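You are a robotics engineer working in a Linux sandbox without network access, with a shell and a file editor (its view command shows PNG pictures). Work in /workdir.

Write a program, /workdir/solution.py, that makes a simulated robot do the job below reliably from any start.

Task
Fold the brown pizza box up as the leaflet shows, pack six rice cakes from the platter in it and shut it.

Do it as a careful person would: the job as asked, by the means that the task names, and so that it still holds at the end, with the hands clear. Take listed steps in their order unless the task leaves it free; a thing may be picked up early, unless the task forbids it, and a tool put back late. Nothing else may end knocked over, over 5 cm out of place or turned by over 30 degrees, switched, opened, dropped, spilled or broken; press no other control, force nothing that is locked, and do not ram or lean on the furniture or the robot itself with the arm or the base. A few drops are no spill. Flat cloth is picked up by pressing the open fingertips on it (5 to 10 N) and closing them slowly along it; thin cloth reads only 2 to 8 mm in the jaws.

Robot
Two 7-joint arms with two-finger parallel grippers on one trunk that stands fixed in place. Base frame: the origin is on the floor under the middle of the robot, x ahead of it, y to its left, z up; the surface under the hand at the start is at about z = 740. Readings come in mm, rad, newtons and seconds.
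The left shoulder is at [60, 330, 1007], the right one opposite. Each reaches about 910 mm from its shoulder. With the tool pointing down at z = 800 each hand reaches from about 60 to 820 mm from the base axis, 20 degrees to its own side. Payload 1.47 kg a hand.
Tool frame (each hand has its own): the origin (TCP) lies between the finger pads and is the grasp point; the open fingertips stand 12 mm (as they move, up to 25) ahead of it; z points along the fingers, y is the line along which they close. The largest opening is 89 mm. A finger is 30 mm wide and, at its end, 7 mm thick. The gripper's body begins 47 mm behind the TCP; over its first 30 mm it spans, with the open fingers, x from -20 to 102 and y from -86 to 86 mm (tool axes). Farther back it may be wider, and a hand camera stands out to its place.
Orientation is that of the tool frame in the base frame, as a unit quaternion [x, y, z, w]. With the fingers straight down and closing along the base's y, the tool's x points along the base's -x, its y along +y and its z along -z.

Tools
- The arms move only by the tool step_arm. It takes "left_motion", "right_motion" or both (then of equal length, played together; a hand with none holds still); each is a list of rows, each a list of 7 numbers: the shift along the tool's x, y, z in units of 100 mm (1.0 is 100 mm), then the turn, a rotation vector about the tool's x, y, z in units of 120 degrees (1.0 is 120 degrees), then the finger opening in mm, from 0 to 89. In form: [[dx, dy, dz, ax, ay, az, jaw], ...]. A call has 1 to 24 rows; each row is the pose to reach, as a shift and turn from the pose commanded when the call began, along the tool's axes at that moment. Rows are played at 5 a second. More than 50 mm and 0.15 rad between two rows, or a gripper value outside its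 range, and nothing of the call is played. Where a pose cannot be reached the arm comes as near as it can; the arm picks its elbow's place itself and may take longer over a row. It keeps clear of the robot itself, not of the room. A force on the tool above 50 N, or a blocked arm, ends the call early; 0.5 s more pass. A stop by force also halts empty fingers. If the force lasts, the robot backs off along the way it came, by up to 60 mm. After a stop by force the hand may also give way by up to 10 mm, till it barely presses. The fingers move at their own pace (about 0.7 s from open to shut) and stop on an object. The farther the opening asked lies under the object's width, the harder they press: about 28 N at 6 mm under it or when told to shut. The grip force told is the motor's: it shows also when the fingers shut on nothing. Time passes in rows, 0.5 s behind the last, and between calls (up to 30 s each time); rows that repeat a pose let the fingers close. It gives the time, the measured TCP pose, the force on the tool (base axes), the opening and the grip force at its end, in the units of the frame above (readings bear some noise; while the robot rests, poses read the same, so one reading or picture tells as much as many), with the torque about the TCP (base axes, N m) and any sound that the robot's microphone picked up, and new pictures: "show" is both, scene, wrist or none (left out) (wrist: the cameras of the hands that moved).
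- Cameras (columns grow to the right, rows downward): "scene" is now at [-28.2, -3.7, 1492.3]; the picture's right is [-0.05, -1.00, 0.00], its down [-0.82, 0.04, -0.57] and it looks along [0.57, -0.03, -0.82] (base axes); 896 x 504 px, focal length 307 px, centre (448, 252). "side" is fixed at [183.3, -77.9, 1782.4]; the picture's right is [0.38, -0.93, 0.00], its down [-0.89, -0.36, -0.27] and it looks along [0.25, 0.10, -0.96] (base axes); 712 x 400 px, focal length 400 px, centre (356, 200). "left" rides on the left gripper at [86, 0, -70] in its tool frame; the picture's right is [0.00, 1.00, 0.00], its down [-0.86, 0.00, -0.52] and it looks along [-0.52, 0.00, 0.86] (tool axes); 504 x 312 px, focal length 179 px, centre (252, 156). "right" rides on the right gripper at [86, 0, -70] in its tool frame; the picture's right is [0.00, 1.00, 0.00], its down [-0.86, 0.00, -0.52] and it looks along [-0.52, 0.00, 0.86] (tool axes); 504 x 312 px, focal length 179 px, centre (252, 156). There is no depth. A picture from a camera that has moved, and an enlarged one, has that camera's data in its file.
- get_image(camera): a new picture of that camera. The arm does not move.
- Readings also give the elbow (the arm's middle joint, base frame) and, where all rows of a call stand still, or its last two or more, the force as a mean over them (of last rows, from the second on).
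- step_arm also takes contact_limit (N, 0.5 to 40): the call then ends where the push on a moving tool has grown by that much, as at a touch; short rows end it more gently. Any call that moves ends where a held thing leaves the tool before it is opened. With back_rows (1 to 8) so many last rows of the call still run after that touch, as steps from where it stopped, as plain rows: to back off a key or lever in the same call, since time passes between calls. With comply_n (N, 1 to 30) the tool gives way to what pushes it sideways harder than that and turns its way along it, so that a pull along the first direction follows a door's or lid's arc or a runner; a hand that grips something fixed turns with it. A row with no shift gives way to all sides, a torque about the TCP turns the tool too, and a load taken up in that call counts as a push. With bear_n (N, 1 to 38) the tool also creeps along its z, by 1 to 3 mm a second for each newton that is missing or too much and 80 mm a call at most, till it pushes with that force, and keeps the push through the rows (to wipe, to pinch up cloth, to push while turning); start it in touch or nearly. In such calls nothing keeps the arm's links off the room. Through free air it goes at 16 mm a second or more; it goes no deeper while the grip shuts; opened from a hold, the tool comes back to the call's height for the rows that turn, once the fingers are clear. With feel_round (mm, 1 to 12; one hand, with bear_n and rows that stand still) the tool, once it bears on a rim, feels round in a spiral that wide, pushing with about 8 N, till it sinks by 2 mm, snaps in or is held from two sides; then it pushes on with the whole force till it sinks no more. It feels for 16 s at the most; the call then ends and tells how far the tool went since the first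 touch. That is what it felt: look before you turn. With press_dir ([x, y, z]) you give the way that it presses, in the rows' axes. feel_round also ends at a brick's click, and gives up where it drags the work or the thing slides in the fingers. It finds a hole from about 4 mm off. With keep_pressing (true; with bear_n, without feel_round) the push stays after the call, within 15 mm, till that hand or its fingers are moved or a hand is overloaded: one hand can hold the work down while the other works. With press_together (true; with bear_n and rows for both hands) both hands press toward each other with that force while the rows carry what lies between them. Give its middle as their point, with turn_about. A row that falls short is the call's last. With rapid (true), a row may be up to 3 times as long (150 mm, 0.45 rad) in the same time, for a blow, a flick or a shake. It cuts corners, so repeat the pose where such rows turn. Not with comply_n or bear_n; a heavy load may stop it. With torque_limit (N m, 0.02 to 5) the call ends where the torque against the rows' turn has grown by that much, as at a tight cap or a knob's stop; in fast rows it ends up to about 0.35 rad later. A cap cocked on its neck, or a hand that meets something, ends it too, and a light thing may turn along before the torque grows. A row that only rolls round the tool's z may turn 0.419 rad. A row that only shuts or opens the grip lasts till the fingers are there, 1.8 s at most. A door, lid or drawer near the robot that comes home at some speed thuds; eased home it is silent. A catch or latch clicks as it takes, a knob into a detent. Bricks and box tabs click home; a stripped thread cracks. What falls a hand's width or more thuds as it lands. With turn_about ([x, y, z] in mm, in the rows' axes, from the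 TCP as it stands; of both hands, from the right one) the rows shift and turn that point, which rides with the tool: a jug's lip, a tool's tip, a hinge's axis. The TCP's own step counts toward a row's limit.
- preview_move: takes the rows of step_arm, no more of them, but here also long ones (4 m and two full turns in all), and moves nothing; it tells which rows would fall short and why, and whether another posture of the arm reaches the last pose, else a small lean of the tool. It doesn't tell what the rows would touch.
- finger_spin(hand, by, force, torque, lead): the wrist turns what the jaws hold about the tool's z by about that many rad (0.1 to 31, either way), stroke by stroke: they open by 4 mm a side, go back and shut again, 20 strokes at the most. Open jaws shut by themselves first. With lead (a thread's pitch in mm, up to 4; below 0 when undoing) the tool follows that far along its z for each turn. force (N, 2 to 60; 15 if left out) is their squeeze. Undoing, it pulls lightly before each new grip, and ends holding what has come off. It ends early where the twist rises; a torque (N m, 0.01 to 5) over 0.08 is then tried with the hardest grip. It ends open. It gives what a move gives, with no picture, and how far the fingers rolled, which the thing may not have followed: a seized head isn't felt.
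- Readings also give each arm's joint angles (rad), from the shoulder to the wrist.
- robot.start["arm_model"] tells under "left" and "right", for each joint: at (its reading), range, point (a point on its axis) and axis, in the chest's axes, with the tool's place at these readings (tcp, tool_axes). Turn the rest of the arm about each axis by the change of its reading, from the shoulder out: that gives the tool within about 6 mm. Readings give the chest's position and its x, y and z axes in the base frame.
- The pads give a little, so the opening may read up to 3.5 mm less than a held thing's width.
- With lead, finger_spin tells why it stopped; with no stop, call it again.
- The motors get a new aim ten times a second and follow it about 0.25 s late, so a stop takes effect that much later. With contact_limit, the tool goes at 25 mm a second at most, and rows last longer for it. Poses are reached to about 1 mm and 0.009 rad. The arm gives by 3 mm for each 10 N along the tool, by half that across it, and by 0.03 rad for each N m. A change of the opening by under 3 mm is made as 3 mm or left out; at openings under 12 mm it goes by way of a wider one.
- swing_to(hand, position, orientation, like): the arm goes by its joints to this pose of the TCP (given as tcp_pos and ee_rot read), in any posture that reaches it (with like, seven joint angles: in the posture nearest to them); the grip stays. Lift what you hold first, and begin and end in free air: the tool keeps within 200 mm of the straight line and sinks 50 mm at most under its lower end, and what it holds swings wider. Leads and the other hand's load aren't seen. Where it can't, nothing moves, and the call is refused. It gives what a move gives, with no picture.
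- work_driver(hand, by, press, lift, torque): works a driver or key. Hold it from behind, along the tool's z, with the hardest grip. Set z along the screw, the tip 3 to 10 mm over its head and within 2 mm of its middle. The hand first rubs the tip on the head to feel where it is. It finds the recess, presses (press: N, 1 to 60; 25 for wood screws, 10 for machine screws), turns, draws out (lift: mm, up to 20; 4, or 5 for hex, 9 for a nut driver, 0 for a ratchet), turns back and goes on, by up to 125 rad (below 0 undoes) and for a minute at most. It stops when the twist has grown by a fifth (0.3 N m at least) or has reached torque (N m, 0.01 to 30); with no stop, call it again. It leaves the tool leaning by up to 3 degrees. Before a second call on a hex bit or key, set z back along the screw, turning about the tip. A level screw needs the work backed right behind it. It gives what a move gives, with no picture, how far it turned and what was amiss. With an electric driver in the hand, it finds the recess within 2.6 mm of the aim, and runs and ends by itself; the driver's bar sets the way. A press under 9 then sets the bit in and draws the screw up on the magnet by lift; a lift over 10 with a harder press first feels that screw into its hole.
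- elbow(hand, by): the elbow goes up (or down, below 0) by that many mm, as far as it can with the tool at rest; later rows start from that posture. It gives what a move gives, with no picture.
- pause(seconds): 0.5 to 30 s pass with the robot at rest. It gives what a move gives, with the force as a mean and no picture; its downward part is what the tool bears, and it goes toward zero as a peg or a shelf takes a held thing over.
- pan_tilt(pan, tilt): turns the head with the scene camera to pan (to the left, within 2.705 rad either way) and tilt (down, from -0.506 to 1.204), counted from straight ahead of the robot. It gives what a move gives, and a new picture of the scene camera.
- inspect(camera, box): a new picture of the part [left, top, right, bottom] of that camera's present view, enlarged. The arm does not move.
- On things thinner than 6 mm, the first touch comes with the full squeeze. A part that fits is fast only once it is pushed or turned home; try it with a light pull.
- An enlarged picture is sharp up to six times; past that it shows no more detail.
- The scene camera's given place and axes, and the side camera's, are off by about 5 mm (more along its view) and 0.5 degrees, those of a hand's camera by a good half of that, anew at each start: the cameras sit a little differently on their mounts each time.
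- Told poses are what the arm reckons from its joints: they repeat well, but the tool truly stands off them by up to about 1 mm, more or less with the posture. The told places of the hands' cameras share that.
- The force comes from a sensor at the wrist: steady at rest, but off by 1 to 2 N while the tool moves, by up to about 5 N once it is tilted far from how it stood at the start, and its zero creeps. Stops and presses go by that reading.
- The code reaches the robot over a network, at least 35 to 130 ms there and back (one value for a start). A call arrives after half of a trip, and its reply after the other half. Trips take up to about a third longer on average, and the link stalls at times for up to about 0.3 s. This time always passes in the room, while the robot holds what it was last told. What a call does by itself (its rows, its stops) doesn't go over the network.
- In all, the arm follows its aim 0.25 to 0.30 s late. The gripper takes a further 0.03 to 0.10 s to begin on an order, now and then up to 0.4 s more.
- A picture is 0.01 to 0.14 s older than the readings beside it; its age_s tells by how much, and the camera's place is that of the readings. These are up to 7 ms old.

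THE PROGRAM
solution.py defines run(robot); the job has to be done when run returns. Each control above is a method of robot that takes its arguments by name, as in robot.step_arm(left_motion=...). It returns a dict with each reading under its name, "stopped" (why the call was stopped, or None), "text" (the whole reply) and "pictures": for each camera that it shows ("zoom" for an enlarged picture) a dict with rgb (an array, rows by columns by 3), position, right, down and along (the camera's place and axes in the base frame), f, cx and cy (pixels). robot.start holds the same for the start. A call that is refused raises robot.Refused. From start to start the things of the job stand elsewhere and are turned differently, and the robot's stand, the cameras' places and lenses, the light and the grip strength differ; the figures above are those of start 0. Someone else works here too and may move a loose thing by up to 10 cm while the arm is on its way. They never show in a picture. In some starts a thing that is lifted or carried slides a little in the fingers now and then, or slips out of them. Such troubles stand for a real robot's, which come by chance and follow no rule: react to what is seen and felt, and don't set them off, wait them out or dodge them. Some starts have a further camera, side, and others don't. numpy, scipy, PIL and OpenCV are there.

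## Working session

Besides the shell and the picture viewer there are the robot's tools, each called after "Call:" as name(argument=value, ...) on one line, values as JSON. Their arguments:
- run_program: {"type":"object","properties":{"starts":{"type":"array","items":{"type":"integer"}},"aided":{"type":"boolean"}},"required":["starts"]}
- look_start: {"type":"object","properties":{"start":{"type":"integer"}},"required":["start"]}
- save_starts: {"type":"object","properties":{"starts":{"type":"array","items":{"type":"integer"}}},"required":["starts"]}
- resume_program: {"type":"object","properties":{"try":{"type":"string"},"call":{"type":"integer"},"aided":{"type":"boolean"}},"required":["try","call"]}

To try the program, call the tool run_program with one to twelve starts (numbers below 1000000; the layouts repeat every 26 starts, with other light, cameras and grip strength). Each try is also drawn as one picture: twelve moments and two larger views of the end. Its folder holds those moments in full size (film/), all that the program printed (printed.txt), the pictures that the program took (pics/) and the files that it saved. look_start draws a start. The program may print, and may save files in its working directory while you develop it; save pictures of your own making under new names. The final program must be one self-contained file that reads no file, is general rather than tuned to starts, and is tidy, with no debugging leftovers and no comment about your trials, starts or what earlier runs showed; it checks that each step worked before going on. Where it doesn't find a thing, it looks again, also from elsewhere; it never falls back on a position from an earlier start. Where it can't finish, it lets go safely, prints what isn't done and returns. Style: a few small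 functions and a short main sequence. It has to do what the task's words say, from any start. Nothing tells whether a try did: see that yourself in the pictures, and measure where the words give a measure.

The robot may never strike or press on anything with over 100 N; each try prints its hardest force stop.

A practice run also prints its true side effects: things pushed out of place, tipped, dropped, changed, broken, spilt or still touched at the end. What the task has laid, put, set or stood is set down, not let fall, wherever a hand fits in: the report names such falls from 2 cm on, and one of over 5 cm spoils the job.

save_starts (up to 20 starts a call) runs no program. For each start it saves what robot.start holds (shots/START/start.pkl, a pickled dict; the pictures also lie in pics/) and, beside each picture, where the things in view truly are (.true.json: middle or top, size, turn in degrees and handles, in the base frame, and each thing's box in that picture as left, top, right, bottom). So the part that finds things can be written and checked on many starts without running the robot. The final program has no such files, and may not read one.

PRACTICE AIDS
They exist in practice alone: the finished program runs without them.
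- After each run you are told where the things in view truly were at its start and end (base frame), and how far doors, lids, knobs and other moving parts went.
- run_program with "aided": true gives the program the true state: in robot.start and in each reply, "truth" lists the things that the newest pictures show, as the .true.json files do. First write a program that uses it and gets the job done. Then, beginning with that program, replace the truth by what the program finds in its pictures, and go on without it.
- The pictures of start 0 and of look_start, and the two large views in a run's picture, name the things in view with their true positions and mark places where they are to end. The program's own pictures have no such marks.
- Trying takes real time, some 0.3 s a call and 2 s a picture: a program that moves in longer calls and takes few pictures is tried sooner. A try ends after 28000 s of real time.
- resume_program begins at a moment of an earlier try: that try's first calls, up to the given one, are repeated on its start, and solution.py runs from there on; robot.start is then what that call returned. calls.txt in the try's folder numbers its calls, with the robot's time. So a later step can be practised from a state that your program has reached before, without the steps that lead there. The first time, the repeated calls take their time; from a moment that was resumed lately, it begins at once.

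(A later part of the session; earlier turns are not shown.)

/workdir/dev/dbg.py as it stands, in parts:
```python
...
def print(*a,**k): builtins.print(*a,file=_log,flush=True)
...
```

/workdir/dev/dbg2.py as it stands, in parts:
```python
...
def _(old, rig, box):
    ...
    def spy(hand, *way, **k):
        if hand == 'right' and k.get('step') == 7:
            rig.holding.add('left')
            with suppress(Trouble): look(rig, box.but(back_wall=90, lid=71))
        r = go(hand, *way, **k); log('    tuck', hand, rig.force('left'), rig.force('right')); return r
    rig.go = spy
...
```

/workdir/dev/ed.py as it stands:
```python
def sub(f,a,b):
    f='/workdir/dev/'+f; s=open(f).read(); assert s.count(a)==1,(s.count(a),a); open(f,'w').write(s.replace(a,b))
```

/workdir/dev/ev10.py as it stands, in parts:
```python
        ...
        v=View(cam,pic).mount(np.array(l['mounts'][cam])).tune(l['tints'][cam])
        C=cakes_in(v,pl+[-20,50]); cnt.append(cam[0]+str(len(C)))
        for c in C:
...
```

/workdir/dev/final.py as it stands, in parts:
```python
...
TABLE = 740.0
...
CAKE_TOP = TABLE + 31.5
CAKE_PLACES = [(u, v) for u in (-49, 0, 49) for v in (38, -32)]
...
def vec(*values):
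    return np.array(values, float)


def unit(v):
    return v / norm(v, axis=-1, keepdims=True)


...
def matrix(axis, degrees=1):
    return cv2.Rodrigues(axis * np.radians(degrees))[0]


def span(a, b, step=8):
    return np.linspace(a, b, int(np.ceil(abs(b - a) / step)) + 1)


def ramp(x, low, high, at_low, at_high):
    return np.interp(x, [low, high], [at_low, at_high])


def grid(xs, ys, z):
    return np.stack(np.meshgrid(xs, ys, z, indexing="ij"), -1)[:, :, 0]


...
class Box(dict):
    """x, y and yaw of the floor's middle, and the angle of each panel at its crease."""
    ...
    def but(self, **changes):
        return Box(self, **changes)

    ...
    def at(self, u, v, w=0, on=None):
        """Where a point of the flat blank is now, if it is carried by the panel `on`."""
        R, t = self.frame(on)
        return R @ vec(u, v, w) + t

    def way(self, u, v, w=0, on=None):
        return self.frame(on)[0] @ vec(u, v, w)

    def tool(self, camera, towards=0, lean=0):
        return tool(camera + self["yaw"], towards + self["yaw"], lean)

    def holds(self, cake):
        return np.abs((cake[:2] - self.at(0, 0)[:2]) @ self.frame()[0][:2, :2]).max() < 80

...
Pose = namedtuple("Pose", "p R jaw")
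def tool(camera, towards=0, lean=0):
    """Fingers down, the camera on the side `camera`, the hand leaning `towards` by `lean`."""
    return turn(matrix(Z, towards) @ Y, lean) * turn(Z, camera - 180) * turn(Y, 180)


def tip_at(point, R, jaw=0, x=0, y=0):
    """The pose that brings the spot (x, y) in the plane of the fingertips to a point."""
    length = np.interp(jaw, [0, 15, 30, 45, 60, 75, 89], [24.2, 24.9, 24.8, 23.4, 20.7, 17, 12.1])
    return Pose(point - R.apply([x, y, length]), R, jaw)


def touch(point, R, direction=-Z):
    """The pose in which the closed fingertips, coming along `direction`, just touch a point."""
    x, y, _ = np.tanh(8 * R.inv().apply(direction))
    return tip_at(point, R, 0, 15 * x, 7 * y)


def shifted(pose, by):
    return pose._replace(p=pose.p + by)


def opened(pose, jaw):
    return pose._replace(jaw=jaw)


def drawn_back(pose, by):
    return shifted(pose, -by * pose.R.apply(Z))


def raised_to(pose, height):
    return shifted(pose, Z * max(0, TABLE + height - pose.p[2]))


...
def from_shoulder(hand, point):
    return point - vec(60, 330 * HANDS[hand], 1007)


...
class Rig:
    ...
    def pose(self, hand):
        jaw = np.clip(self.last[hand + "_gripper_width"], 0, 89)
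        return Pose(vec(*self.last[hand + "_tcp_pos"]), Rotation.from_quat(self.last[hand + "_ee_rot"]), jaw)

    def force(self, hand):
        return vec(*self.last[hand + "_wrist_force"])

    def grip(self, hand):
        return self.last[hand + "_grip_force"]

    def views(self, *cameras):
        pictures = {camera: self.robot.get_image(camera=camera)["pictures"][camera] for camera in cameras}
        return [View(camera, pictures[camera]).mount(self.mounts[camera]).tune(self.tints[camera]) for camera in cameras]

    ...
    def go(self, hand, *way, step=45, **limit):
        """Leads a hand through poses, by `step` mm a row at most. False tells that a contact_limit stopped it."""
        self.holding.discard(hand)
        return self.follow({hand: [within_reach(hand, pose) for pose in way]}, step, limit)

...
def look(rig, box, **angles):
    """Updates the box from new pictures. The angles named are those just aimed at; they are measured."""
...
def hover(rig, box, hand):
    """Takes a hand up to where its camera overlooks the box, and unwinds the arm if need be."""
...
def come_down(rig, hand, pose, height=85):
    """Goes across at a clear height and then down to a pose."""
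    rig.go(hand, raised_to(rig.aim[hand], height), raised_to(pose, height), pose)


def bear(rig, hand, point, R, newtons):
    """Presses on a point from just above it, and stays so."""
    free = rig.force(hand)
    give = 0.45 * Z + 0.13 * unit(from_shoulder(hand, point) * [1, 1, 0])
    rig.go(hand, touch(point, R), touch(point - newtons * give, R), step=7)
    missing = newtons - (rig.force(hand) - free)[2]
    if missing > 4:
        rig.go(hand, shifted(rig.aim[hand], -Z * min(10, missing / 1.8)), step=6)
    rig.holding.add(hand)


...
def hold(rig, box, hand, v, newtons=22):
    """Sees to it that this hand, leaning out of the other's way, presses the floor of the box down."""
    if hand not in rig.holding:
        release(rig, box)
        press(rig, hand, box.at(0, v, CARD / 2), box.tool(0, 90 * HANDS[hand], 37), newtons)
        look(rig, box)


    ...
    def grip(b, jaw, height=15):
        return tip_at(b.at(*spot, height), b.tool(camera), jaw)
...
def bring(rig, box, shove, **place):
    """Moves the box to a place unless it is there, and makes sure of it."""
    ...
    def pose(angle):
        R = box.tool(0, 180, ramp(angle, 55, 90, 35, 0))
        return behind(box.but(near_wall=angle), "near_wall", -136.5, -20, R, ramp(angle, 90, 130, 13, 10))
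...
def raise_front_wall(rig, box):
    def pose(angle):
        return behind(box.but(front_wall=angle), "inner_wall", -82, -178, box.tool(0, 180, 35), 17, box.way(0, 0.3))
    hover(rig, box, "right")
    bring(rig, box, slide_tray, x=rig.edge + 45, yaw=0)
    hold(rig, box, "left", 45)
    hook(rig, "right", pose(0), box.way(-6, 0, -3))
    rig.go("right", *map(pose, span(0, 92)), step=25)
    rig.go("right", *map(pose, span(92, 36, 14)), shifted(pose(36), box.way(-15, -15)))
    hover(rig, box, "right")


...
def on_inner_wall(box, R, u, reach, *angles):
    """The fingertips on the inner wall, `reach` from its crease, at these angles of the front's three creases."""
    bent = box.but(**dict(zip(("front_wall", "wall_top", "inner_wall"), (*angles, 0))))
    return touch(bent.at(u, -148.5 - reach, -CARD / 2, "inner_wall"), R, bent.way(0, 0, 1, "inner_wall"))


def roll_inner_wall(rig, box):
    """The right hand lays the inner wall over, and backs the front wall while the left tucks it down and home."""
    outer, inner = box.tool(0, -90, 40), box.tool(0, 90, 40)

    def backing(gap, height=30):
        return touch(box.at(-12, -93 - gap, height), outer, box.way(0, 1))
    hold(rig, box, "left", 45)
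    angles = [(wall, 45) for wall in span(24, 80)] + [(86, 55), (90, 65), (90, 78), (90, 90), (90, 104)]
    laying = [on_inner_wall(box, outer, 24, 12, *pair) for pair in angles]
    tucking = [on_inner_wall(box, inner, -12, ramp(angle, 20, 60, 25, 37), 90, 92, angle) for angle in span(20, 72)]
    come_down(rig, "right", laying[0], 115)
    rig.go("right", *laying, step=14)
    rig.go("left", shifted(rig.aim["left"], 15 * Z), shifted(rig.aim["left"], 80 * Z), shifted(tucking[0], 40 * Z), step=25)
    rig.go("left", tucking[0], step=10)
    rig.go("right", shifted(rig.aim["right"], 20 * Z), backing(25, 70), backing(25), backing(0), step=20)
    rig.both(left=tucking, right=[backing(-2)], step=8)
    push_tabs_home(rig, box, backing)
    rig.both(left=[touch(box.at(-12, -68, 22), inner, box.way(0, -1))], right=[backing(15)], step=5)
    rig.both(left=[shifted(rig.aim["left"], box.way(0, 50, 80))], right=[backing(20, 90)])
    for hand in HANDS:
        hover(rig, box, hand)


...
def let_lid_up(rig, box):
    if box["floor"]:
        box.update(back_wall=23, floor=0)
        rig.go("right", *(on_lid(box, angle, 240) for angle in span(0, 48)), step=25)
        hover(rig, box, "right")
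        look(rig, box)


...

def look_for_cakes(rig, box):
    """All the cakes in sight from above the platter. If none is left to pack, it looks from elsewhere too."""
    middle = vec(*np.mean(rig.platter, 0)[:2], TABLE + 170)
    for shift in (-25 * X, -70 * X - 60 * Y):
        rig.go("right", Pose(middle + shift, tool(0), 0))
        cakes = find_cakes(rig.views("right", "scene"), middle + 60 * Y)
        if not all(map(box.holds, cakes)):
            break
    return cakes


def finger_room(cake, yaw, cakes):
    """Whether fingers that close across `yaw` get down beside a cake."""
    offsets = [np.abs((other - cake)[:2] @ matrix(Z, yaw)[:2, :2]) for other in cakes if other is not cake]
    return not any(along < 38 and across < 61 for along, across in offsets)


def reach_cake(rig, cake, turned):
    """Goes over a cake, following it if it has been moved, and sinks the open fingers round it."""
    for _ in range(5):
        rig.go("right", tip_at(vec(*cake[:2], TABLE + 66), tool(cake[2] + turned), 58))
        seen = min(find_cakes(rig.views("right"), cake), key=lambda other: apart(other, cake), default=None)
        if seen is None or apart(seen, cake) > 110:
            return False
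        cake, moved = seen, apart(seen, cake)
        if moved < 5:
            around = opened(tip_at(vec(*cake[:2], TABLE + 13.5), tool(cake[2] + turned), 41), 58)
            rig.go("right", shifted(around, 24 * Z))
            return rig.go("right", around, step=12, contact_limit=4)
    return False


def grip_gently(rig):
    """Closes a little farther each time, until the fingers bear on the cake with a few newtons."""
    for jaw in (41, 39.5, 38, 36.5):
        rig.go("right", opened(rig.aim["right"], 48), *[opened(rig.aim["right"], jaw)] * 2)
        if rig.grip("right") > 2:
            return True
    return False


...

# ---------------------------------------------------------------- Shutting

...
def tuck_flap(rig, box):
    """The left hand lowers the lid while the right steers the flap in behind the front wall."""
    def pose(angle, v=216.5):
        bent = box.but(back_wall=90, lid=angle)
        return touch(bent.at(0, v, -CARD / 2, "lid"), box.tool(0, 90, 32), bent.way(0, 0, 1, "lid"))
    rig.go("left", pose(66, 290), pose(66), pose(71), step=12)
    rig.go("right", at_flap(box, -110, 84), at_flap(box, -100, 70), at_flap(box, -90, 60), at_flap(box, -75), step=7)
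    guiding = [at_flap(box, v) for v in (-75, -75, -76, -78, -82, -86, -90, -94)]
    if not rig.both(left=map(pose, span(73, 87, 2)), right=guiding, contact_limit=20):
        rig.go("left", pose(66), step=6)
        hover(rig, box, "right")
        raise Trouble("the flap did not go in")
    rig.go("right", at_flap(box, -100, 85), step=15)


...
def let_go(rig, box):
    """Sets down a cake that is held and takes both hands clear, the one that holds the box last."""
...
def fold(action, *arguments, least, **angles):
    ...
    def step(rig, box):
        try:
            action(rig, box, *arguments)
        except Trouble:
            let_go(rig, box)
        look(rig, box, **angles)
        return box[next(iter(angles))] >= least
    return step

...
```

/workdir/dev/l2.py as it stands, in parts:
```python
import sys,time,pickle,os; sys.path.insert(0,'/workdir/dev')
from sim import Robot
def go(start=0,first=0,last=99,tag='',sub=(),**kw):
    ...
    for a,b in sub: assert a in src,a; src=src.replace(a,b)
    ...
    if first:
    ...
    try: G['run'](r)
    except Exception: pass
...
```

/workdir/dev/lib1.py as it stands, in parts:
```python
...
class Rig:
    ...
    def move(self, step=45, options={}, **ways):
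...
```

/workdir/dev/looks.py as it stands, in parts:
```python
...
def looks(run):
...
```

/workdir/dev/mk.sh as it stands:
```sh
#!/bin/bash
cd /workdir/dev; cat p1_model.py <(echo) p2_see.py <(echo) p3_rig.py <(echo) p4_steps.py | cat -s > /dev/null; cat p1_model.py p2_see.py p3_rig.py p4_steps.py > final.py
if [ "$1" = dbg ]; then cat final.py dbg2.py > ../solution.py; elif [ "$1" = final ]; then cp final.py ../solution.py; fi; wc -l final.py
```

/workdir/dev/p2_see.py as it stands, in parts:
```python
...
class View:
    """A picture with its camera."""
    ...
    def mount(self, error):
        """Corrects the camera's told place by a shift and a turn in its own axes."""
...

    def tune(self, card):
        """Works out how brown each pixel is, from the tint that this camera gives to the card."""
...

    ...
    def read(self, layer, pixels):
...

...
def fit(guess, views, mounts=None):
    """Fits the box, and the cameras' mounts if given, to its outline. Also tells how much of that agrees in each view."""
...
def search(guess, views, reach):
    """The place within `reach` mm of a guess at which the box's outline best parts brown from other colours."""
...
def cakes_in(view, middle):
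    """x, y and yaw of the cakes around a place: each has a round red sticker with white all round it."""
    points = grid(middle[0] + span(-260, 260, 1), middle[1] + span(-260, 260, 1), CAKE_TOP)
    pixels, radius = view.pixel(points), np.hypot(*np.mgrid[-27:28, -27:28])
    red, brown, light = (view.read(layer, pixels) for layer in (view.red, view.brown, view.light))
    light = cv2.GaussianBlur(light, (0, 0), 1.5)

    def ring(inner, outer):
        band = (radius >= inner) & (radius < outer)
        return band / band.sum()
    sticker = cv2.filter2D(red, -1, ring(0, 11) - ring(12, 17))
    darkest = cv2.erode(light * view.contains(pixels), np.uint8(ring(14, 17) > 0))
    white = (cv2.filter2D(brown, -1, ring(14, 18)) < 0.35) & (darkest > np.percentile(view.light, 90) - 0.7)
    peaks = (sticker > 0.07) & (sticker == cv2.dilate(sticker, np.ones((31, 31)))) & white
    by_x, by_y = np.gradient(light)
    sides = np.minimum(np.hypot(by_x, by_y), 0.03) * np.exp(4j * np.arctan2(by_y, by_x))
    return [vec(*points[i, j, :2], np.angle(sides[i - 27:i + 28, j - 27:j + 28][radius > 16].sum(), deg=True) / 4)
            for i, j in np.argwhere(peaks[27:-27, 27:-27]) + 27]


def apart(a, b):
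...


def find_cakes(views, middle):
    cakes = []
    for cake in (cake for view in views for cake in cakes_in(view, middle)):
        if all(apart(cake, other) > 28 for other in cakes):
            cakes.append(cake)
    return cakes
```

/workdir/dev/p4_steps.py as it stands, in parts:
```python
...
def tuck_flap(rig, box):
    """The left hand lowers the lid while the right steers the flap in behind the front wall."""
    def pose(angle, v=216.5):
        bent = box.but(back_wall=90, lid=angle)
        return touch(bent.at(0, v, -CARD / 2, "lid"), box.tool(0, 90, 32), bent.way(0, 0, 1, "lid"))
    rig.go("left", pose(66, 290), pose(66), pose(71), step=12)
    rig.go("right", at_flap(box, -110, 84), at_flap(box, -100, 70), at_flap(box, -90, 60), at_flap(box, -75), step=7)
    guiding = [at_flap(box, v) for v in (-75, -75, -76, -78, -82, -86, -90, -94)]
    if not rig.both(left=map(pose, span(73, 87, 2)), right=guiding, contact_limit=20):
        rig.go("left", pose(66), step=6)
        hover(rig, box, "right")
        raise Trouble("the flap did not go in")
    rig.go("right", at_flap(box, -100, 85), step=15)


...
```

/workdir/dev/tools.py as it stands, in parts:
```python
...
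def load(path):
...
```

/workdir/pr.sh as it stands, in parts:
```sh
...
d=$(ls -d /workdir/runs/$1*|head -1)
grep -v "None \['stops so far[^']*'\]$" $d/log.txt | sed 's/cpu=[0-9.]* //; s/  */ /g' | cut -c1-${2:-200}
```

```bash
cd /workdir/dev; cat > /tmp/e.py <<'E'
from ed import sub
sub('p2_see.py','sticker > 0.07','sticker > 0.06')
sub('p2_see.py','grid(middle[0] + span(-260, 260, 1), middle[1] + span(-260, 260, 1), CAKE_TOP)','grid(middle[0] + span(-270, 270, 1), middle[1] + span(-310, 310, 1), CAKE_TOP)')
sub('p3_rig.py','''    """Presses on a point from just above it, and stays so."""
    free = rig.force(hand)
    give = 0.45 * Z + 0.13 * unit(from_shoulder(hand, point) * [1, 1, 0])
    rig.go(hand, touch(point, R), touch(point - newtons * give, R), step=7)
    missing = newtons - (rig.force(hand) - free)[2]
    if missing > 4:
        rig.go(hand, shifted(rig.aim[hand], -Z * min(10, missing / 1.8)), step=6)
''','''    """Presses on a point from just above it, by degrees until the force is there, and stays so."""
    free = rig.force(hand)
    give = 0.45 * Z + 0.13 * unit(from_shoulder(hand, point) * [1, 1, 0])
    rig.go(hand, touch(point, R), touch(point - 0.6 * newtons * give, R), step=7)
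    for _ in range(3):
        missing = newtons - (rig.force(hand) - free)[2]
        if missing > 2.5:
            rig.go(hand, shifted(rig.aim[hand], -min(16, missing) * give), step=6)
''')
sub('p4_steps.py','''    hold(rig, box, "left", 45)
    first = box["wall_top"]''','''    if box["x"] < 435:
        bring(rig, box, slide_tray, x=475, yaw=0)
    hold(rig, box, "left", 45)
    first = box["wall_top"]''')
sub('p4_steps.py','''    angles = [(wall, 45) for wall in span(24, 80)] + [(86, 55), (90, 65), (90, 78), (90, 90), (90, 104)]
    laying = [on_inner_wall(box, outer, 24, 12, *pair) for pair in angles]''','''    raising = [(wall, ramp(wall, 30, 70, min(45, box["wall_top"]), 45)) for wall in span(min(24, box["front_wall"] - 10), 80)]
    laying = [on_inner_wall(box, outer, 24, 12, *pair) for pair in raising + [(86, 55), (90, 65), (90, 78), (90, 90), (90, 104)]]''')
sub('p4_steps.py','''    come_down(rig, "right", laying[0], 115)
''','''    come_down(rig, "right", drawn_back(laying[0], 50), 115)
''')
s=open('p4_steps.py').read()
a=s.index('def look_for_cakes'); b=s.index('# ---------------------------------------------------------------- Shutting')
s=s[:a]+'''def look_for_cakes(rig, box):
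    """All the cakes in sight from above the platter. If none is outside the box, it looks from elsewhere too."""
    platter = vec(*np.mean(rig.platter, 0)[:2], TABLE + 170)
    for shift in (-25 * X, -70 * X - 60 * Y):
        rig.go("right", Pose(platter + shift, tool(0), 0))
        cakes = find_cakes(rig.views("right", "scene"), (platter + box.at(0, 0)) / 2)
        if not all(map(box.holds, cakes)):
            break
    return sorted(cakes, key=lambda cake: (not box.holds(cake), cake[0] - 0.3 * cake[1]))


def finger_room(box, cake, yaw, cakes):
    """Whether fingers that close across `yaw` get down beside a cake, clear of the other cakes and of the walls."""
    def clear(things, *room):
        return all((np.abs((thing - cake)[:2] @ matrix(Z, yaw)[:2, :2]) > room).any() for thing in things)
    walls = [box.at(*spot) for k in span(-88, 88) for spot in ((k, -88), (k, 88), (-88, k), (88, k))]
    return clear([other for other in cakes if other is not cake], 38, 61) and clear(walls, 20, 41)


def packing_moves(rig, box, cakes):
    """The cakes that could be packed next, each with a turn of the hand and a free place. One that fell into the box is set anew."""
    loose = [cake for cake in cakes if all(apart(cake, box.at(*place)) > 22 for place in rig.packed)]
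    ways = [(cake, turned) for turned in (0, 90) for cake in loose if finger_room(box, cake, cake[2] + turned, cakes)]
    moves = []
    for cake, turned in ways or [(cake, turned) for cake in loose if not box.holds(cake) for turned in (0, 90)]:
        free = [place for place in CAKE_PLACES if place not in rig.packed
                and all(apart(box.at(*place), other) > 40 for other in loose if other is not cake)]
        moves += [(cake, turned, place) for place in free[:1]]
    return moves


def reach_cake(rig, cake, turned):
    """Goes over a cake, following it if it has been moved, and sinks the open fingers round it."""
    for _ in range(5):
        rig.go("right", tip_at(vec(*cake[:2], TABLE + 66), tool(cake[2] + turned), 58))
        seen = min(find_cakes(rig.views("right"), cake), key=lambda other: apart(other, cake), default=None)
        if seen is None or apart(seen, cake) > 110:
            return False
        cake, moved = seen, apart(seen, cake)
        if moved < 5:
            around = opened(tip_at(vec(*cake[:2], TABLE + 13.5), tool(cake[2] + turned), 41), 58)
            return rig.go("right", shifted(around, 45 * Z), around, step=12, contact_limit=4)
    return False


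def grip_gently(rig):
    """Closes a little farther each time, until the fingers bear on the cake with a few newtons."""
    for jaw in (41, 39.5, 38, 36.5):
        rig.go("right", opened(rig.aim["right"], 48), *[opened(rig.aim["right"], jaw)] * 2)
        if rig.grip("right") > 2:
            return True
    return False


def set_down(rig, pose):
    """Lowers the cake that is held to a pose and lets go of it. False tells that it slipped out or that something is in the way."""
    rig.go("right", shifted(pose, 64 * Z), shifted(pose, 36 * Z), step=35)
    if rig.grip("right") > 1:
        rig.go("right", pose, step=12, contact_limit=4)
    down = rig.pose("right").p[2] < pose.p[2] + 14
    if down:
        rig.go("right", opened(rig.aim["right"], pose.jaw + 11))
    rig.go("right", opened(shifted(pose, 64 * Z), rig.aim["right"].jaw))
    return down


def pack_cake(rig, box, cake, turned, place):
    if not (reach_cake(rig, cake, turned) and grip_gently(rig)):
        rig.go("right", opened(rig.aim["right"], 58), opened(raised_to(rig.aim["right"], 105), 58))
        return False
    source = rig.aim["right"]
    target = tip_at(box.at(*place, 11.5), box.tool(0), source.jaw)
    rig.go("right", shifted(source, 64 * Z), shifted(target, 64 * Z), step=35)
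    if rig.grip("right") > 1 and set_down(rig, target):
        return True
    if rig.grip("right") > 1:
        set_down(rig, source)
    return False


def pack(rig, box):
    let_lid_up(rig, box)
    bring(rig, box, slide_tray, x=rig.edge + 100, yaw=0)
    misses = 0
    while len(rig.packed) < 6 and misses < 4 and (moves := packing_moves(rig, box, look_for_cakes(rig, box))):
        cake, turned, place = moves[misses % len(moves)]
        if pack_cake(rig, box, cake, turned, place):
            rig.packed.append(place)
            misses = 0
        else:
            misses += 1
    hover(rig, box, "right")
    look(rig, box)
    cakes = find_cakes(rig.views("right", "scene"), box.at(0, -100))
    inside = sum(map(box.holds, cakes))
    return inside >= 6 or (len(rig.packed) == 6 and inside == len(cakes))


'''+s[b:]
open('p4_steps.py','w').write(s)
sub('p4_steps.py','''    rig.go("left", pose(66, 290), pose(66), pose(71), step=12)
''','''    rig.go("left", pose(66, 290), pose(66), step=12)
    rig.holding.add("left")
    look(rig, box, back_wall=90, lid=66)
    rig.go("left", pose(66), pose(71), step=12)
''')
sub('p4_steps.py','''            action(rig, box, *arguments)
        except Trouble:
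            let_go(rig, box)
        look(rig, box, **angles)
''','''            action(rig, box, *arguments)
            look(rig, box, **angles)
        except Trouble:
            let_go(rig, box)
            look(rig, box, **angles)
''')
E
PYTHONPATH=. python /tmp/e.py; ./mk.sh; cat > ev11.py <<'E'
from final import *
from looks import looks
from tools import load
import glob
for d in sorted(glob.glob('/workdir/runs/026_*')):
    for l in looks(d.split('/')[-1]):
        if l['prior'].get('lid')==71:
            V=[View(s['cam'],load(s['file'])).mount(vec(*l['mounts'][s['cam']])).tune(l['tints'][s['cam']]) for s in l['shots']]; T=l['truth']; o=[]
            for dy in (-8,0,10,20,30):
                g=Box(l['prior']).but(lid=66,y=T['y']+dy)
                for r in (0,24):
                    f,sh=fit(search(g,V,r) if r else g,V); o.append(f"{f['y']-T['y']:.1f}({max(sh):.1f})"+('' if abs(f['yaw']-T['yaw'])<2 and abs(f['x']-T['x'])<3 else '!'))
                o.append('|')
            print(d[-3:],*o,flush=True)
E
python ev11.py
```

```text
1093 final.py
104 0.6(1.0) 0.6(1.0) | 0.6(1.0) 0.6(1.0) | 0.6(1.0) 0.6(1.0) | 0.6(1.0) 0.6(1.0) | 0.6(1.0) 0.6(1.0) |
105 -1.0(0.9) -1.0(0.9) | -1.0(0.9) -1.0(0.9) | -1.0(0.9) -1.0(0.9) | -1.0(0.9) -1.0(0.9) | -1.0(0.9) -1.0(0.9) |
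106 1.4(0.8) 1.4(0.8) | 1.4(0.8) 1.4(0.8) | 1.4(0.8) 1.4(0.8) | 1.4(0.8) 1.4(0.8) | 1.4(0.8) 1.4(0.8) |
106 4.7(0.8) 4.5(0.8) | 4.7(0.8) 4.7(0.8) | 4.4(0.8) 4.7(0.8) | 4.6(0.8) 4.7(0.8) | 4.8(0.8) 4.3(0.8) |
107 0.1(0.9) 0.1(1.0) | 0.1(1.0) 0.1(1.0) | 0.1(1.0) 0.1(1.0) | 0.1(1.0) 0.1(0.9) | 0.1(0.9) 0.1(1.0) |
108 0.2(0.8) 0.2(0.8) | 0.2(0.8) 0.2(0.8) | 0.2(0.8) 0.2(0.8) | 0.2(0.8) 0.2(0.8) | 0.2(0.8) 0.2(0.8) |
111 1.3(0.9) 1.3(0.9) | 1.3(0.9) 1.3(0.9) | 1.3(0.9) 1.3(0.8) | 1.3(0.9) 1.3(0.9) | 1.3(0.9) 1.3(0.8) |
111 5.9(0.8) 5.8(0.8) | 5.9(0.8) 5.9(0.8) | 6.0(0.8) 6.0(0.8) | 6.0(0.8) 6.0(0.8) | 6.0(0.8) 5.9(0.8) |
115 -1.8(1.0) -1.8(1.0) | -1.8(1.0) -1.8(0.9) | -1.8(1.0) -1.8(0.9) | -1.8(0.9) -1.8(1.0) | -1.8(0.9) -1.8(1.0) |
120 0.7(0.9) 0.7(0.9) | 0.7(0.9) 0.7(0.9) | 0.7(0.9) 0.7(0.9) | 0.7(0.9) 0.7(0.9) | 0.7(0.9) 0.7(0.9) |
129 -1.5(0.9) -1.5(0.9) | -1.5(0.9) -1.5(0.9) | -1.5(0.9) -1.5(0.9) | -1.5(0.9) -1.5(0.9) | -1.5(0.9) -1.5(0.9) |
130 1.9(0.9) 1.9(0.9) | 1.9(0.9) 1.9(0.9) | 1.9(0.9) 1.9(0.9) | 1.9(0.9) 1.9(0.9) | 1.9(0.9) 1.9(0.9) |
```

```bash
cd /workdir/dev; cat > /tmp/e.py <<'E'
from ed import sub
sub('p4_steps.py','''    rig.go("left", pose(66, 290), pose(66), step=12)
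    rig.holding.add("left")
    look(rig, box, back_wall=90, lid=66)
''','''    rig.go("left", pose(66, 290), pose(66, 250), step=12)
    rig.holding.add("left")
    seen = box.but(back_wall=90, lid=66)
    look(rig, seen)
    box.update(x=seen["x"], y=seen["y"], yaw=seen["yaw"])
''')
sub('p4_steps.py','''"""The left hand lowers the lid while the right steers the flap in behind the front wall."""''','''"""Sees where the box has slid to. Then the left hand lowers the lid while the right steers the flap in behind the front wall."""''')
sub('dbg2.py','''        if hand == 'right' and k.get('step') == 7:
            rig.holding.add('left')
            with suppress(Trouble): look(rig, box.but(back_wall=90, lid=71))
''','')
E
PYTHONPATH=. python /tmp/e.py; ./mk.sh; (OMP_NUM_THREADS=1 python l2.py 9 0 99 > /tmp/l9.txt 2>&1 &  OMP_NUM_THREADS=1 python l2.py 16 0 99 > /tmp/l16.txt 2>&1; wait); sed 's/cpu=[0-9.]* //; s/  */ /g' /tmp/l9.txt | cut -c1-170 | sed -n '/== 9/,$p' | grep -v "cakes #"; tail -12 /tmp/l16.txt | cut -c1-170; grep FAILED /tmp/l16.txt
```

```text
1095 final.py
== 9 raise the front wall #95 t=142.1
 bring x=344 yaw=0.0
 look #104 t=157.1 x=346 y=115 yaw=0.3 sh [0.98 0.95 0.95] | err [-0.2 -0.4 -0. ] | true 
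 bear left [-0. 0.7 22.5]
 look #109 t=161.1 x=346 y=115 yaw=0.3 sh [0.72 0.76] | err [-0.1 -0.7 -0. ] | true 
 look #116 t=171.7 x=351 y=116 yaw=3.7 FW=43 sh [0.75 0.76] | err [-0.2 -0.6 -0. ] | true FW=43
== 10 crease the front wall's top #116 t=171.7
 bring x=475 yaw=0.0
 look #124 t=184.3 x=476 y=117 yaw=0.3 sh [0.96 0.95 0.81] | err [-0.7 0.1 -0.1] | true 
 bear left [-0. 0.7 22.6]
 look #129 t=188.4 x=476 y=116 yaw=0.3 sh [0.95 0.64] | err [-1. -0.5 -0.1] | true 
 [sim 193.5] right fingers curl [0, 12]
 [sim 196.0] hands 0 mm apart: leftk1 rightbody
 [sim 196.4] right fingers curl [0, 11]
 look #135 t=198.8 x=477 y=116 yaw=0.3 WT=46 FW=37 sh [0.89 0.76] | err [-0.5 -0.5 -0.1] | true FW=39 WT=41
== 11 roll the inner wall in #135 t=198.8
 [sim 207.3] hands 11 mm apart: leftt1 rightp0
 [sim 214.2] hands 0 mm apart: leftp1 rightc0
 [sim 216.3] hands 10 mm apart: leftc1 rightt0
 #143 t=217.8 None ['sound: click']
 look #150 t=224.1 x=477 y=118 yaw=0.3 FW=90 WT=80 IW=92 sh [1. 0.99 1. ] | err [-0.7 -0.1 -0. ] | true Nwall=88 Fwall=88 FW=89 WT=88 IW=91
== 12 seat its tabs #150 t=224.1
== 13 raise the back wall and the lid #150 t=224.1
 bring x=341 y=-4 yaw=2.0
 look #157 t=232.6 x=342 y=-3 yaw=1.7 sh [1. 1. 0.99] | err [-0.1 0. -0.1] | true Nwall=88 Fwall=88 WT=88
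 bear right [ 0. -0.7 22.6]
 look #162 t=236.8 x=342 y=-3 yaw=1.7 sh [0.83 0.85] | err [ 0.2 0.3 -0.1] | true Nwall=88 Fwall=88 WT=88
 look #170 t=253.0 x=342 y=-5 yaw=3.3 BW=10 sh [0.77 0.84] | err [-0.3 -0.6 0. ] | true Nwall=88 Fwall=88 WT=88 BW=5 flap=8
 FAILED CHECK raise the back wall and the lid
== 13 raise the back wall and the lid #170 t=253.0
 bring x=341 y=-4 yaw=2.0
 look #177 t=265.8 x=342 y=-5 yaw=3.4 BW=37 sh [0.62 0.7 ] | err [-0.2 0.1 0.1] | true Nwall=88 Fwall=88 WT=88 BW=31 lid=8 flap=8
== 14 start the far wing #177 t=265.8
 [sim 270.9] leftpalm touches FL 2.5 N
 look #184 t=276.6 x=342 y=-5 yaw=3.9 Fwing=39 sh [0.65 0.72] | err [-0.2 -0.1 0.1] | true Nwall=88 Fwall=88 WT=88 lid=8 Fwing=39 flap=7
== 15 fold the far wing #184 t=276.6
 bear right [ 0. -0.3 24.7]
 look #190 t=283.0 x=342 y=-4 yaw=3.9 sh [0.68 0.81] | err [ 0.9 -0.1 0.1] | true Nwall=88 Fwall=88 WT=88 BW=22 flap=7
 look #197 t=294.6 x=343 y=-4 yaw=4.4 Fwing=91 sh [0.63 0.81] | err [ 0.7 -0. 0.1] | true Nwall=88 Fwall=88 WT=88 BW=22 Fwing=93 flap=7
== 16 fold the near wing #197 t=294.6
 look #205 t=307.3 x=343 y=-5 yaw=4.2 Nwing=93 sh [0.61 0.78] | err [ 1.4 -0.2 0.3] | true Nwall=88 Fwall=88 WT=88 BW=22 Nwing=94 flap=7
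== 17 fold the flap #205 t=307.3
 look #213 t=317.8 x=343 y=-6 yaw=4.1 flap=54 sh [0.59 0.82] | err [ 1. -1.4 0.1] | true Nwall=88 Fwall=88 WT=88 BW=22 flap=57
 look #218 t=322.4 x=343 y=-6 yaw=3.9 sh [0.94 0.98 0.98] | err [-0.3 -0.7 -0.1] | true Nwall=88 Fwall=88 WT=88 lid=8
 bring x=399 yaw=0.0
 look #225 t=329.2 x=398 y=-7 yaw=0.3 sh [0.95 0.97 0.98] | err [-0.3 -0.7 0. ] | true Nwall=88 Fwall=88 WT=88 lid=8
 grip True 41 43.6 15.7
 set True 15.7
 grip True 41 43.6 15.7
 set True 15.7
 grip True 41 43.6 15.7
 set True 15.7
 grip True 41 43.6 15.7
 set True 15.7
 grip True 41 43.6 15.7
 set True 15.7
 look #292 t=401.8 x=398 y=-7 yaw=0.3 sh [0.96 0.98 0.98] | err [-0.5 -0.6 -0. ] | true Nwall=88 Fwall=88 WT=88 lid=8
== 19 shut the lid #294 t=401.9
 bear right [ 0. -0.2 18.2]
 tuck left [ 0. -0.1 2.1] [0. 0. 0.]
 look #305 t=420.9 x=398 y=-8 yaw=0.3 sh [1. 0.71] | err [-0.4 -1.8 -0. ] | true Nwall=88 Fwall=88 WT=88
 tuck left [-0. -0.4 3.1] [0. 0. 0.]
 tuck right [-0. 2.3 2.9] [ 0. -3.2 0.6]
 tuck right [-0. 1.5 4. ] [0. 0. 0.]
 look #319 t=443.6 x=398 y=-4 yaw=0.3 lid=92 BW=91 sh [1. 0.93 0.99] | err [-0.6 2.1 -0. ] | true Nwall=88 Fwall=88 WT=88 BW=88 lid=91 flap=88
END 443.6 calls 319
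END 443.6 x=398 y=-6 yaw=0.3 Nwall=88 Fwall=88 NFE=89 FFE=89 NBE=89 FBE=89 FW=89 WT=88 IW=91 BW=88 lid=91 Nwing=94 Fwing=93 flap=88 maxF 32.9 near 0
  look #295 t=403.2 cpu=1.4 x=392 y=-32 yaw=0.3 sh [0.98 0.99 0.99]  | err [-0.3 -0.8 -0. ] | true Nwall=88 Fwall=88 WT=88
    cakes #297 10 344,4(0.6,-1.7,0) 383,-35(-8.8,29.0,-0) 392,-65(0.2,-1.0,-1) 392,4(-0.4,-2.0,1) 420,-38(-21.3,25.7,0) 441,-65(-0.3,-1.3,1) 441,4(-0.3,-2.3,1) 472,-67(30
== 19 shut the lid #297 t=403.3
    bear right [ 0.  -0.3 18.1]
    tuck left [ 0.  -0.1  2. ] [0. 0. 0.]
  look #308 t=422.3 cpu=1.0 x=392 y=-31 yaw=0.3 sh [1.   0.71]  | err [-0.4 -0.3 -0. ] | true Nwall=88 Fwall=88 WT=88
    tuck left [ 0.  -0.4  3.1] [0. 0. 0.]
    tuck right [-0.   2.3  2.6] [ 0.  -3.6  1.4]
    tuck right [-0.   1.5  4.1] [0. 0. 0.]
  look #322 t=445.0 cpu=4.8 x=392 y=-29 yaw=0.4 lid=92 BW=91 sh [1.   0.91 0.99]  | err [-0.3  2.   0.1] | true Nwall=88 Fwall=88 WT=88 BW=88 lid=91 flap=88
END 445.0 calls 322
END 445.0 x=392 y=-31 yaw=0.3 Nwall=88 Fwall=88 NFE=89 FFE=89 NBE=89 FBE=89 FW=89 WT=88 IW=91 BW=88 lid=91 Nwing=94 Fwing=92 flap=88 maxF 34.9 near 0
```

```bash
cd /workdir/dev; cat > /tmp/e.py <<'E'
from ed import sub
sub('p2_see.py','''for i, j in np.argwhere(peaks[27:-27, 27:-27]) + 27]''','''for i, j in sorted(np.argwhere(peaks[27:-27, 27:-27]) + 27, key=lambda peak: -sticker[tuple(peak)])]''')
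sub('p2_see.py','''apart(cake, other) > 28 for other in cakes''','''apart(cake, other) > 36 for other in cakes''')
sub('p2_see.py','''"""x, y and yaw of the cakes around a place: each has a round red sticker with white all round it."""''','''"""x, y and yaw of the cakes around a place, the clearest first: each has a red sticker with white all round it."""''')
sub('ev10.py','C=cakes_in(v,pl+[-20,50])','C=find_cakes([v],pl+[-40,130])')
E
PYTHONPATH=. python /tmp/e.py; ./mk.sh; python ev10.py | cut -c1-150; grep "cakes #" /tmp/l16.txt | tail -4 | cut -c1-250
```

```text
1095 final.py
104 l6 r6 s6 l6 r2 s4 s3 s3 s3 r2 s2 r4 s5 r6 s5 r4 r6 s5 r3 r6 s5 r4 r6 s5 r5 r6 s5 r2 r6 s4 r3 r6 s5 r3 r6 s6 r5 s6 r4 s6 r4 s6 r0 s0 r0 s0
105 l6 r6 s6 l5 r2 s6 r2 s3 r4 s5 r6 s5 r4 r6 s5 r3 r6 s5 r4 r6 s5 r6 r6 s5 r2 r6 s5 r4 r6 s6 r5 s6 r5 s6 r5 s6 r0 s0 r0 s0
106 l5 r5 s6 l6 r2 s6 s1 r2 s3 r4 s5 r6 s5 r4 r3 r6 s5 r5 r6 s5 r5 r6 s5 r3 r6 s5 r4 r6 s6 r2 r0 r2 r6 s6 r4 r6 s6 r5 s6 r4 s6 r4 s6 r0 s0 r5
107 l5 r6 s6 l6 r2 s6 s2 r2 s3 r4 s5 r6 s5 r4 r6 s5 r3 r6 s5 r4 r6 s5 r4 r6 s5 r2 r6 s5 r4 r6 s6 r5 s6 r5 s6 r5 s6 r0 s0 r0 s0
108 l5 r6 s6 l6 r2 s6 s2 r2 s3 r4 s5 r4 s5 r4 r4 s5 r3 r4 s5 r4 r4 s5 r4 r4 s5 r2 r5 s5 r4 r6 s6 r4 s6 r5 s6 r5 s6 r0 s0 r0 s0
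111 l5 r6 s6 l6 r2 s5 s3 s3 r2 s2 r4 s5 r4 s5 r4 r4 s5 r3 r4 s5 r4 r4 s5 r4 r4 s5 r2 r5 s5 r3 r6 s6 r4 s6 r6 s6 r6 s6 r0 s0 r6 s6 r0 s0 r0 s0
113 l5 r6 s6 l6 r2 s5 r1 s6 r1 s6 r1 s6
115 l5 r6 s6 l6 r2 s5 s5 s5 r2 s2 r4 s5 r6 s5 r4 r5 s5 r3 r6 s5 r4 r6 s5 r4 r6 s5 r3 r6 s5 r4 r5 s6 r4 s6 r6 s6 r6 s6 r0 s0 r0 s0
120 l5 r6 s6 l6 r2 s5 s4 s4 r2 s4 r4 s6 r6 s5 r4 r6 s5 r3 r6 s5 r5 r3 r6 s5 r3 r6 s5 r5 r5 s5 r1 r5 s6 r2 s6 r6 s6 r6 s6 r0 s0 r0 s0
121 l6 r6 s6 l7 r2 s6 s3 r2 s3 r4 s5 r6 s5 r0 r6 s5 r0 r6 s5 r0 r6 s5 r0 r6 s5 r0 r6 s5 r0 r6 s5 r0 r6 s5 r0 r6 s5 r0 r4 s5 r4 s5 r6 s5 r0 r6
129 l6 r6 s6 l2 r2 s6 s3 r2 s3 r3 s5 r4 s6 r4 r4 s6 r2 r3 r4 s6 r4 r4 s6 r4 r4 s6 r2 r5 s6 r2 r6 s6 r2 s6 r6 s6 r6 s6 r0 s0 r0 s0
130 l5 r6 s6 l6 r2 s4 s3 s3 s3 r2 s2 r4 s5 r4 s5 r4 r4 s5 r3 r4 s5 r4 r4 s5 r5 r4 s5 r2 r5 s5 r3 r6 s6 r4 s6 r4 s6 r4 s6 r0 s0 r0 s0
    cakes #272 3 499,-343(-0.5,-1.3,0) 574,-343(-0.5,-1.3,-0) 574,-269(-0.5,-1.3,-0)
    cakes #282 6 344,2(0.8,-4.2,-0) 392,-66(0.4,-2.5,-0) 393,3(0.8,-3.5,0) 441,4(-0.1,-2.8,0) 574,-342(-0.5,-0.3,-0) 574,-269(-0.5,-1.3,-1)
    cakes #284 4 348,2(4.8,-4.2,-0) 395,2(2.8,-4.5,0) 574,-342(-0.5,-0.3,2) 574,-269(-0.5,-1.3,-0)
    cakes #297 10 344,4(0.6,-1.7,0) 383,-35(-8.8,29.0,-0) 392,-65(0.2,-1.0,-1) 392,4(-0.4,-2.0,1) 420,-38(-21.3,25.7,0) 441,-65(-0.3,-1.3,1) 441,4(-0.3,-2.3,1) 472,-67(30.7,-3.3,0) 472,-11(30.7,-17.3,1) 575,-341(0.3,1.2,-3)
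```

View /workdir/my/s.png

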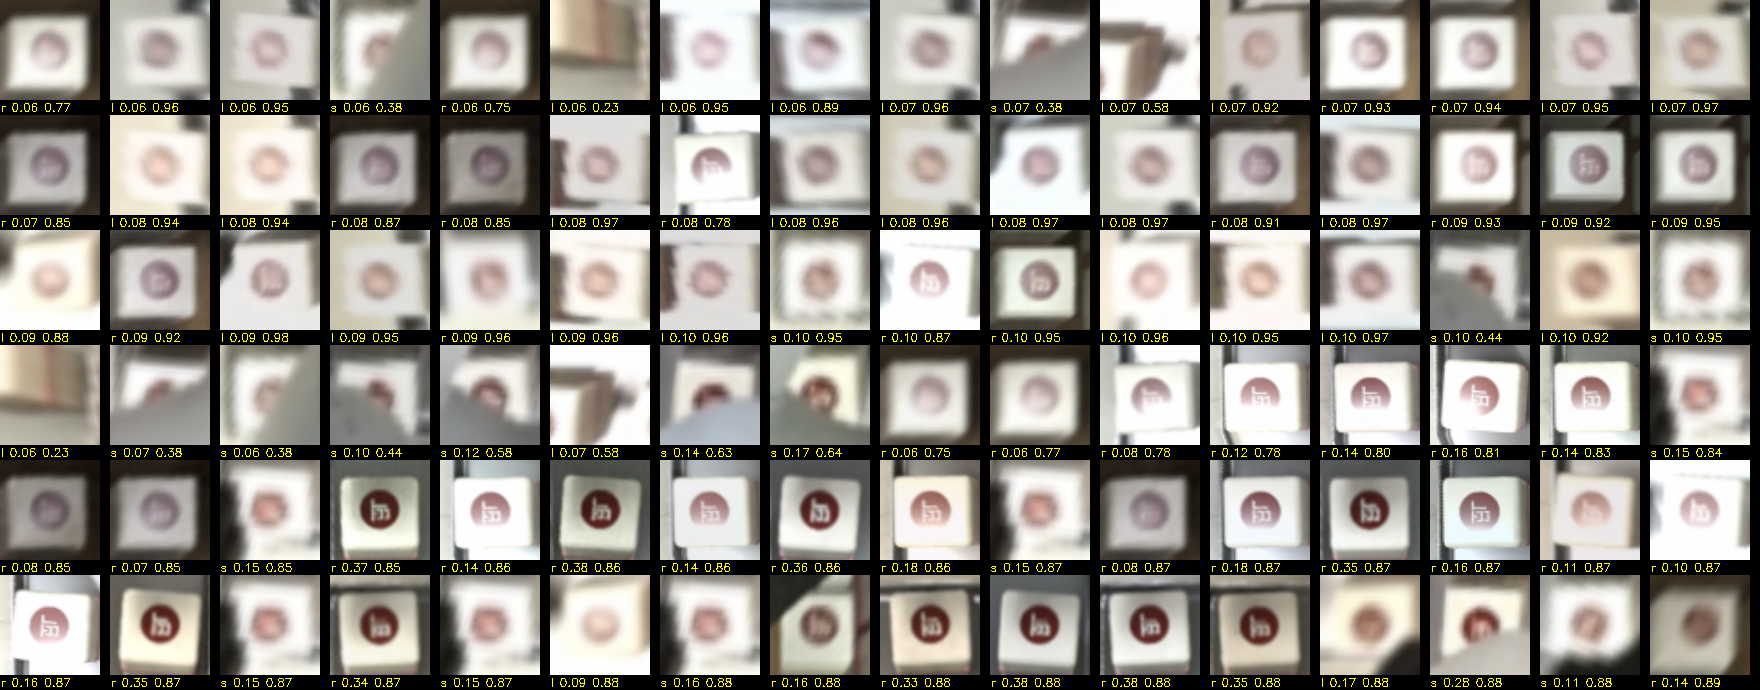

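```bash
cd /workdir/dev; cat > /tmp/e.py <<'E'
from ed import sub
sub('p2_see.py','sticker > 0.06','sticker > 0.075')
s=open('p4_steps.py').read()
a=s.index('def packing_moves'); b=s.index('def reach_cake')
s=s[:a]+'''def next_move(rig, box, cakes, misses):
    """A cake to pack, the hand's turn for it and a place; others after a miss. One that fell into the box is set down anew."""
    loose = [cake for cake in cakes if all(apart(cake, box.at(*place)) > 22 for place in rig.packed)]
    ways = [(cake, turned) for turned in (0, 90) for cake in loose if finger_room(box, cake, cake[2] + turned, cakes)]
    ways = ways or [(cake, turned) for cake in loose if not box.holds(cake) for turned in (0, 90)]
    places = [place for place in CAKE_PLACES if place not in rig.packed]
    if not ways or not places:
        return None
    cake, turned = ways[misses % len(ways)]
    places = [place for place in places if all(apart(box.at(*place), other) > 40 for other in loose if other is not cake)] or places
    return cake, turned, places[misses % len(places)]


'''+s[b:]
a=s.index('def pack(rig'); b=s.index('# ---------------------------------------------------------------- Shutting')
s=s[:a]+'''def pack(rig, box):
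    """Done when two of three signs agree: six were set down, six are seen in the box, none is seen outside it."""
    let_lid_up(rig, box)
    bring(rig, box, slide_tray, x=rig.edge + 100, yaw=0)
    misses = 0
    while (move := next_move(rig, box, cakes := look_for_cakes(rig, box), misses)) and misses < 4:
        if pack_cake(rig, box, *move):
            rig.packed.append(move[2])
            misses = 0
        else:
            misses += 1
    hover(rig, box, "right")
    look(rig, box)
    inside = list(filter(box.holds, find_cakes(rig.views("right", "scene"), box.at(0, 0))))
    signs = len(rig.packed) == 6, len(inside) >= 6, all(map(box.holds, cakes))
    rig.packed = [place for place in rig.packed if any(apart(box.at(*place), cake) < 22 for cake in inside)]
    return sum(signs) >= 2


'''+s[b:]
open('p4_steps.py','w').write(s)
E
PYTHONPATH=. python /tmp/e.py; ./mk.sh; (OMP_NUM_THREADS=1 python l2.py 9 13 13 "" > /tmp/l9.txt 2>&1 &  OMP_NUM_THREADS=1 python l2.py 16 18 18 > /tmp/l16.txt 2>&1; wait); cut -c1-200 /tmp/l16.txt | grep -v "grip\|set True"; cat /tmp/l9.txt | cut -c1-200
```

```text
1097 final.py
== 18 pack six rice cakes #205 t=0
  look #210 t=306.9 cpu=1.4 x=336 y=-31 yaw=2.4 sh [0.95 0.99 0.99]  | err [-0.1 -0.8 -0. ] | true Nwall=88 Fwall=88 WT=88
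    bring x=393 yaw=0.0
  look #217 t=313.8 cpu=1.5 x=392 y=-32 yaw=0.3 sh [0.98 0.99 0.99]  | err [-0.1 -0.8  0. ] | true Nwall=88 Fwall=88 WT=88
    cakes #220 6 574,-342(-0.5,-0.3,-0) 574,-269(-0.5,-1.3,-1) 499,-342(-0.5,-0.3,0) 499,-269(-0.5,-1.3,1) 425,-269(0.5,-1.3,0) 425,-343(0.5,-1.3,-0)
    cakes #222 4 424,-269(-0.5,-1.3,1) 499,-269(-0.5,-1.3,1) 499,-342(-0.5,-0.3,1) 424,-342(-0.5,-0.3,2)
    cakes #232 6 574,-342(-0.5,-0.3,-0) 574,-269(-0.5,-1.3,-1) 499,-342(-0.5,-0.3,0) 499,-269(-0.5,-1.3,1) 344,2(0.8,-4.2,1) 425,-342(0.5,-0.3,-0)
    cakes #234 3 499,-269(-0.5,-1.3,0) 499,-343(-0.5,-1.3,0) 424,-343(-0.5,-1.3,-1)
    cakes #244 6 574,-342(-0.5,-0.3,-0) 574,-269(-0.5,-1.3,-1) 499,-342(-0.5,-0.3,0) 499,-269(-0.5,-1.3,1) 344,3(0.8,-3.2,1) 344,-66(1.0,-2.2,1)
    cakes #246 5 574,-342(-0.5,-0.3,-0) 499,-269(-0.5,-1.3,0) 574,-269(-0.5,-1.3,-1) 499,-342(-0.5,-0.3,1) 345,1(1.8,-5.2,0)
    cakes #256 7 574,-342(-0.5,-0.3,-0) 574,-269(-0.5,-1.3,-1) 499,-342(-0.5,-0.3,0) 393,3(0.8,-3.5,0) 344,2(0.8,-4.2,-0) 344,-67(1.0,-3.2,1) 387,-59(44.0,4.8,0)
    cakes #258 2 393,5(0.8,-1.5,0) 344,-65(1.0,-1.2,0)
    cakes #260 3 343,-65(-0.0,-1.2,-0) 392,5(-0.2,-1.5,1) 343,4(-0.2,-2.2,-1)
    cakes #270 6 574,-342(-0.5,-0.3,-0) 574,-269(-0.5,-1.3,-1) 499,-342(-0.5,-0.3,1) 393,3(0.8,-3.5,1) 344,2(0.8,-4.2,-0) 392,-66(0.4,-2.5,-0)
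    cakes #272 3 574,-269(-0.5,-1.3,-0) 574,-343(-0.5,-1.3,-0) 499,-343(-0.5,-1.3,0)
    cakes #282 6 574,-342(-0.5,-0.3,-0) 574,-269(-0.5,-1.3,-1) 441,4(-0.0,-2.8,0) 344,2(0.8,-4.2,-0) 393,3(0.8,-3.5,0) 392,-66(0.4,-2.5,-0)
    cakes #284 4 574,-342(-0.5,-0.3,2) 574,-269(-0.5,-1.3,-0) 348,2(4.8,-4.2,-0) 395,2(2.8,-4.5,0)
    cakes #294 6 574,-342(-0.5,-0.3,-0) 441,-66(-0.1,-2.8,-0) 441,3(-0.0,-3.8,0) 393,3(0.8,-3.5,0) 344,2(0.8,-4.2,-0) 392,-66(0.4,-2.5,-0)
  look #298 t=405.1 cpu=1.3 x=392 y=-32 yaw=0.3 sh [0.98 0.99 1.  ]  | err [-0.3 -0.7 -0. ] | true Nwall=88 Fwall=88 WT=88
    cakes #300 5 441,-65(-0.7,-1.2,1) 442,4(0.4,-2.2,1) 392,4(-0.8,-1.9,1) 392,-65(-0.2,-0.9,-0) 344,4(0.2,-1.6,0)
  FAILED CHECK pack six rice cakes
== 18 pack six rice cakes #300 t=405.3
    bring x=393 yaw=0.0
    cakes #303 6 574,-342(-0.6,-0.2,-0) 441,-66(-0.2,-2.7,-0) 393,3(0.7,-3.4,0) 441,4(-0.1,-2.7,-0) 344,3(0.7,-3.1,1) 392,-66(0.3,-2.4,0)
    cakes #305 2 574,-343(-0.6,-1.2,-0) 393,-65(1.3,-1.4,1)
    cakes #315 6 393,3(0.7,-3.4,-0) 441,3(-0.1,-3.7,0) 441,-66(-0.2,-2.7,-0) 344,2(0.7,-4.1,-0) 344,-66(0.9,-2.2,1) 392,-66(0.3,-2.4,-0)
    cakes #318 6 392,-67(0.3,-3.4,0) 343,-67(-0.1,-3.2,1) 343,6(-0.3,-0.1,-2) 441,7(-0.1,0.3,-2) 441,-63(-0.2,0.3,-1) 392,7(-0.3,0.6,-2)
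  look #322 t=424.9 cpu=1.3 x=392 y=-32 yaw=0.3 sh [0.98 0.98 1.  ]  | err [-0.5 -0.8 -0. ] | true Nwall=88 Fwall=88 WT=88
    cakes #324 6 442,-65(0.1,-1.3,-0) 442,4(0.2,-2.3,-0) 393,-65(0.6,-1.0,-0) 345,4(1.0,-1.7,-0) 393,4(0.0,-2.0,1) 344,-65(0.2,-0.8,1)
== 19 shut the lid #324 t=425.1
END 425.1 calls 324
END 425.1 x=392 y=-31 yaw=0.3 Nwall=88 Fwall=88 NFE=89 FFE=89 NBE=92 FBE=91 FW=89 WT=88 IW=91 BW=23 lid=7 Nwing=94 Fwing=93 flap=57 maxF 23.7 near 30
== 13 raise the back wall and the lid #170 t=0
    bring x=341 y=-4 yaw=2.0
  look #177 t=265.8 cpu=3.2 x=342 y=-5 yaw=3.4 BW=37 sh [0.62 0.7 ]  | err [-0.2  0.1  0.1] | true Nwall=88 Fwall=88 WT=88 BW=31 lid=8 flap=8
== 14 start the far wing #177 t=265.8
END 265.8 calls 177
END 265.8 x=342 y=-5 yaw=3.3 Nwall=88 Fwall=88 NFE=89 FFE=89 NBE=91 FBE=91 FW=89 WT=88 IW=91 BW=31 lid=8 flap=8 maxF 22.7 near 30
```

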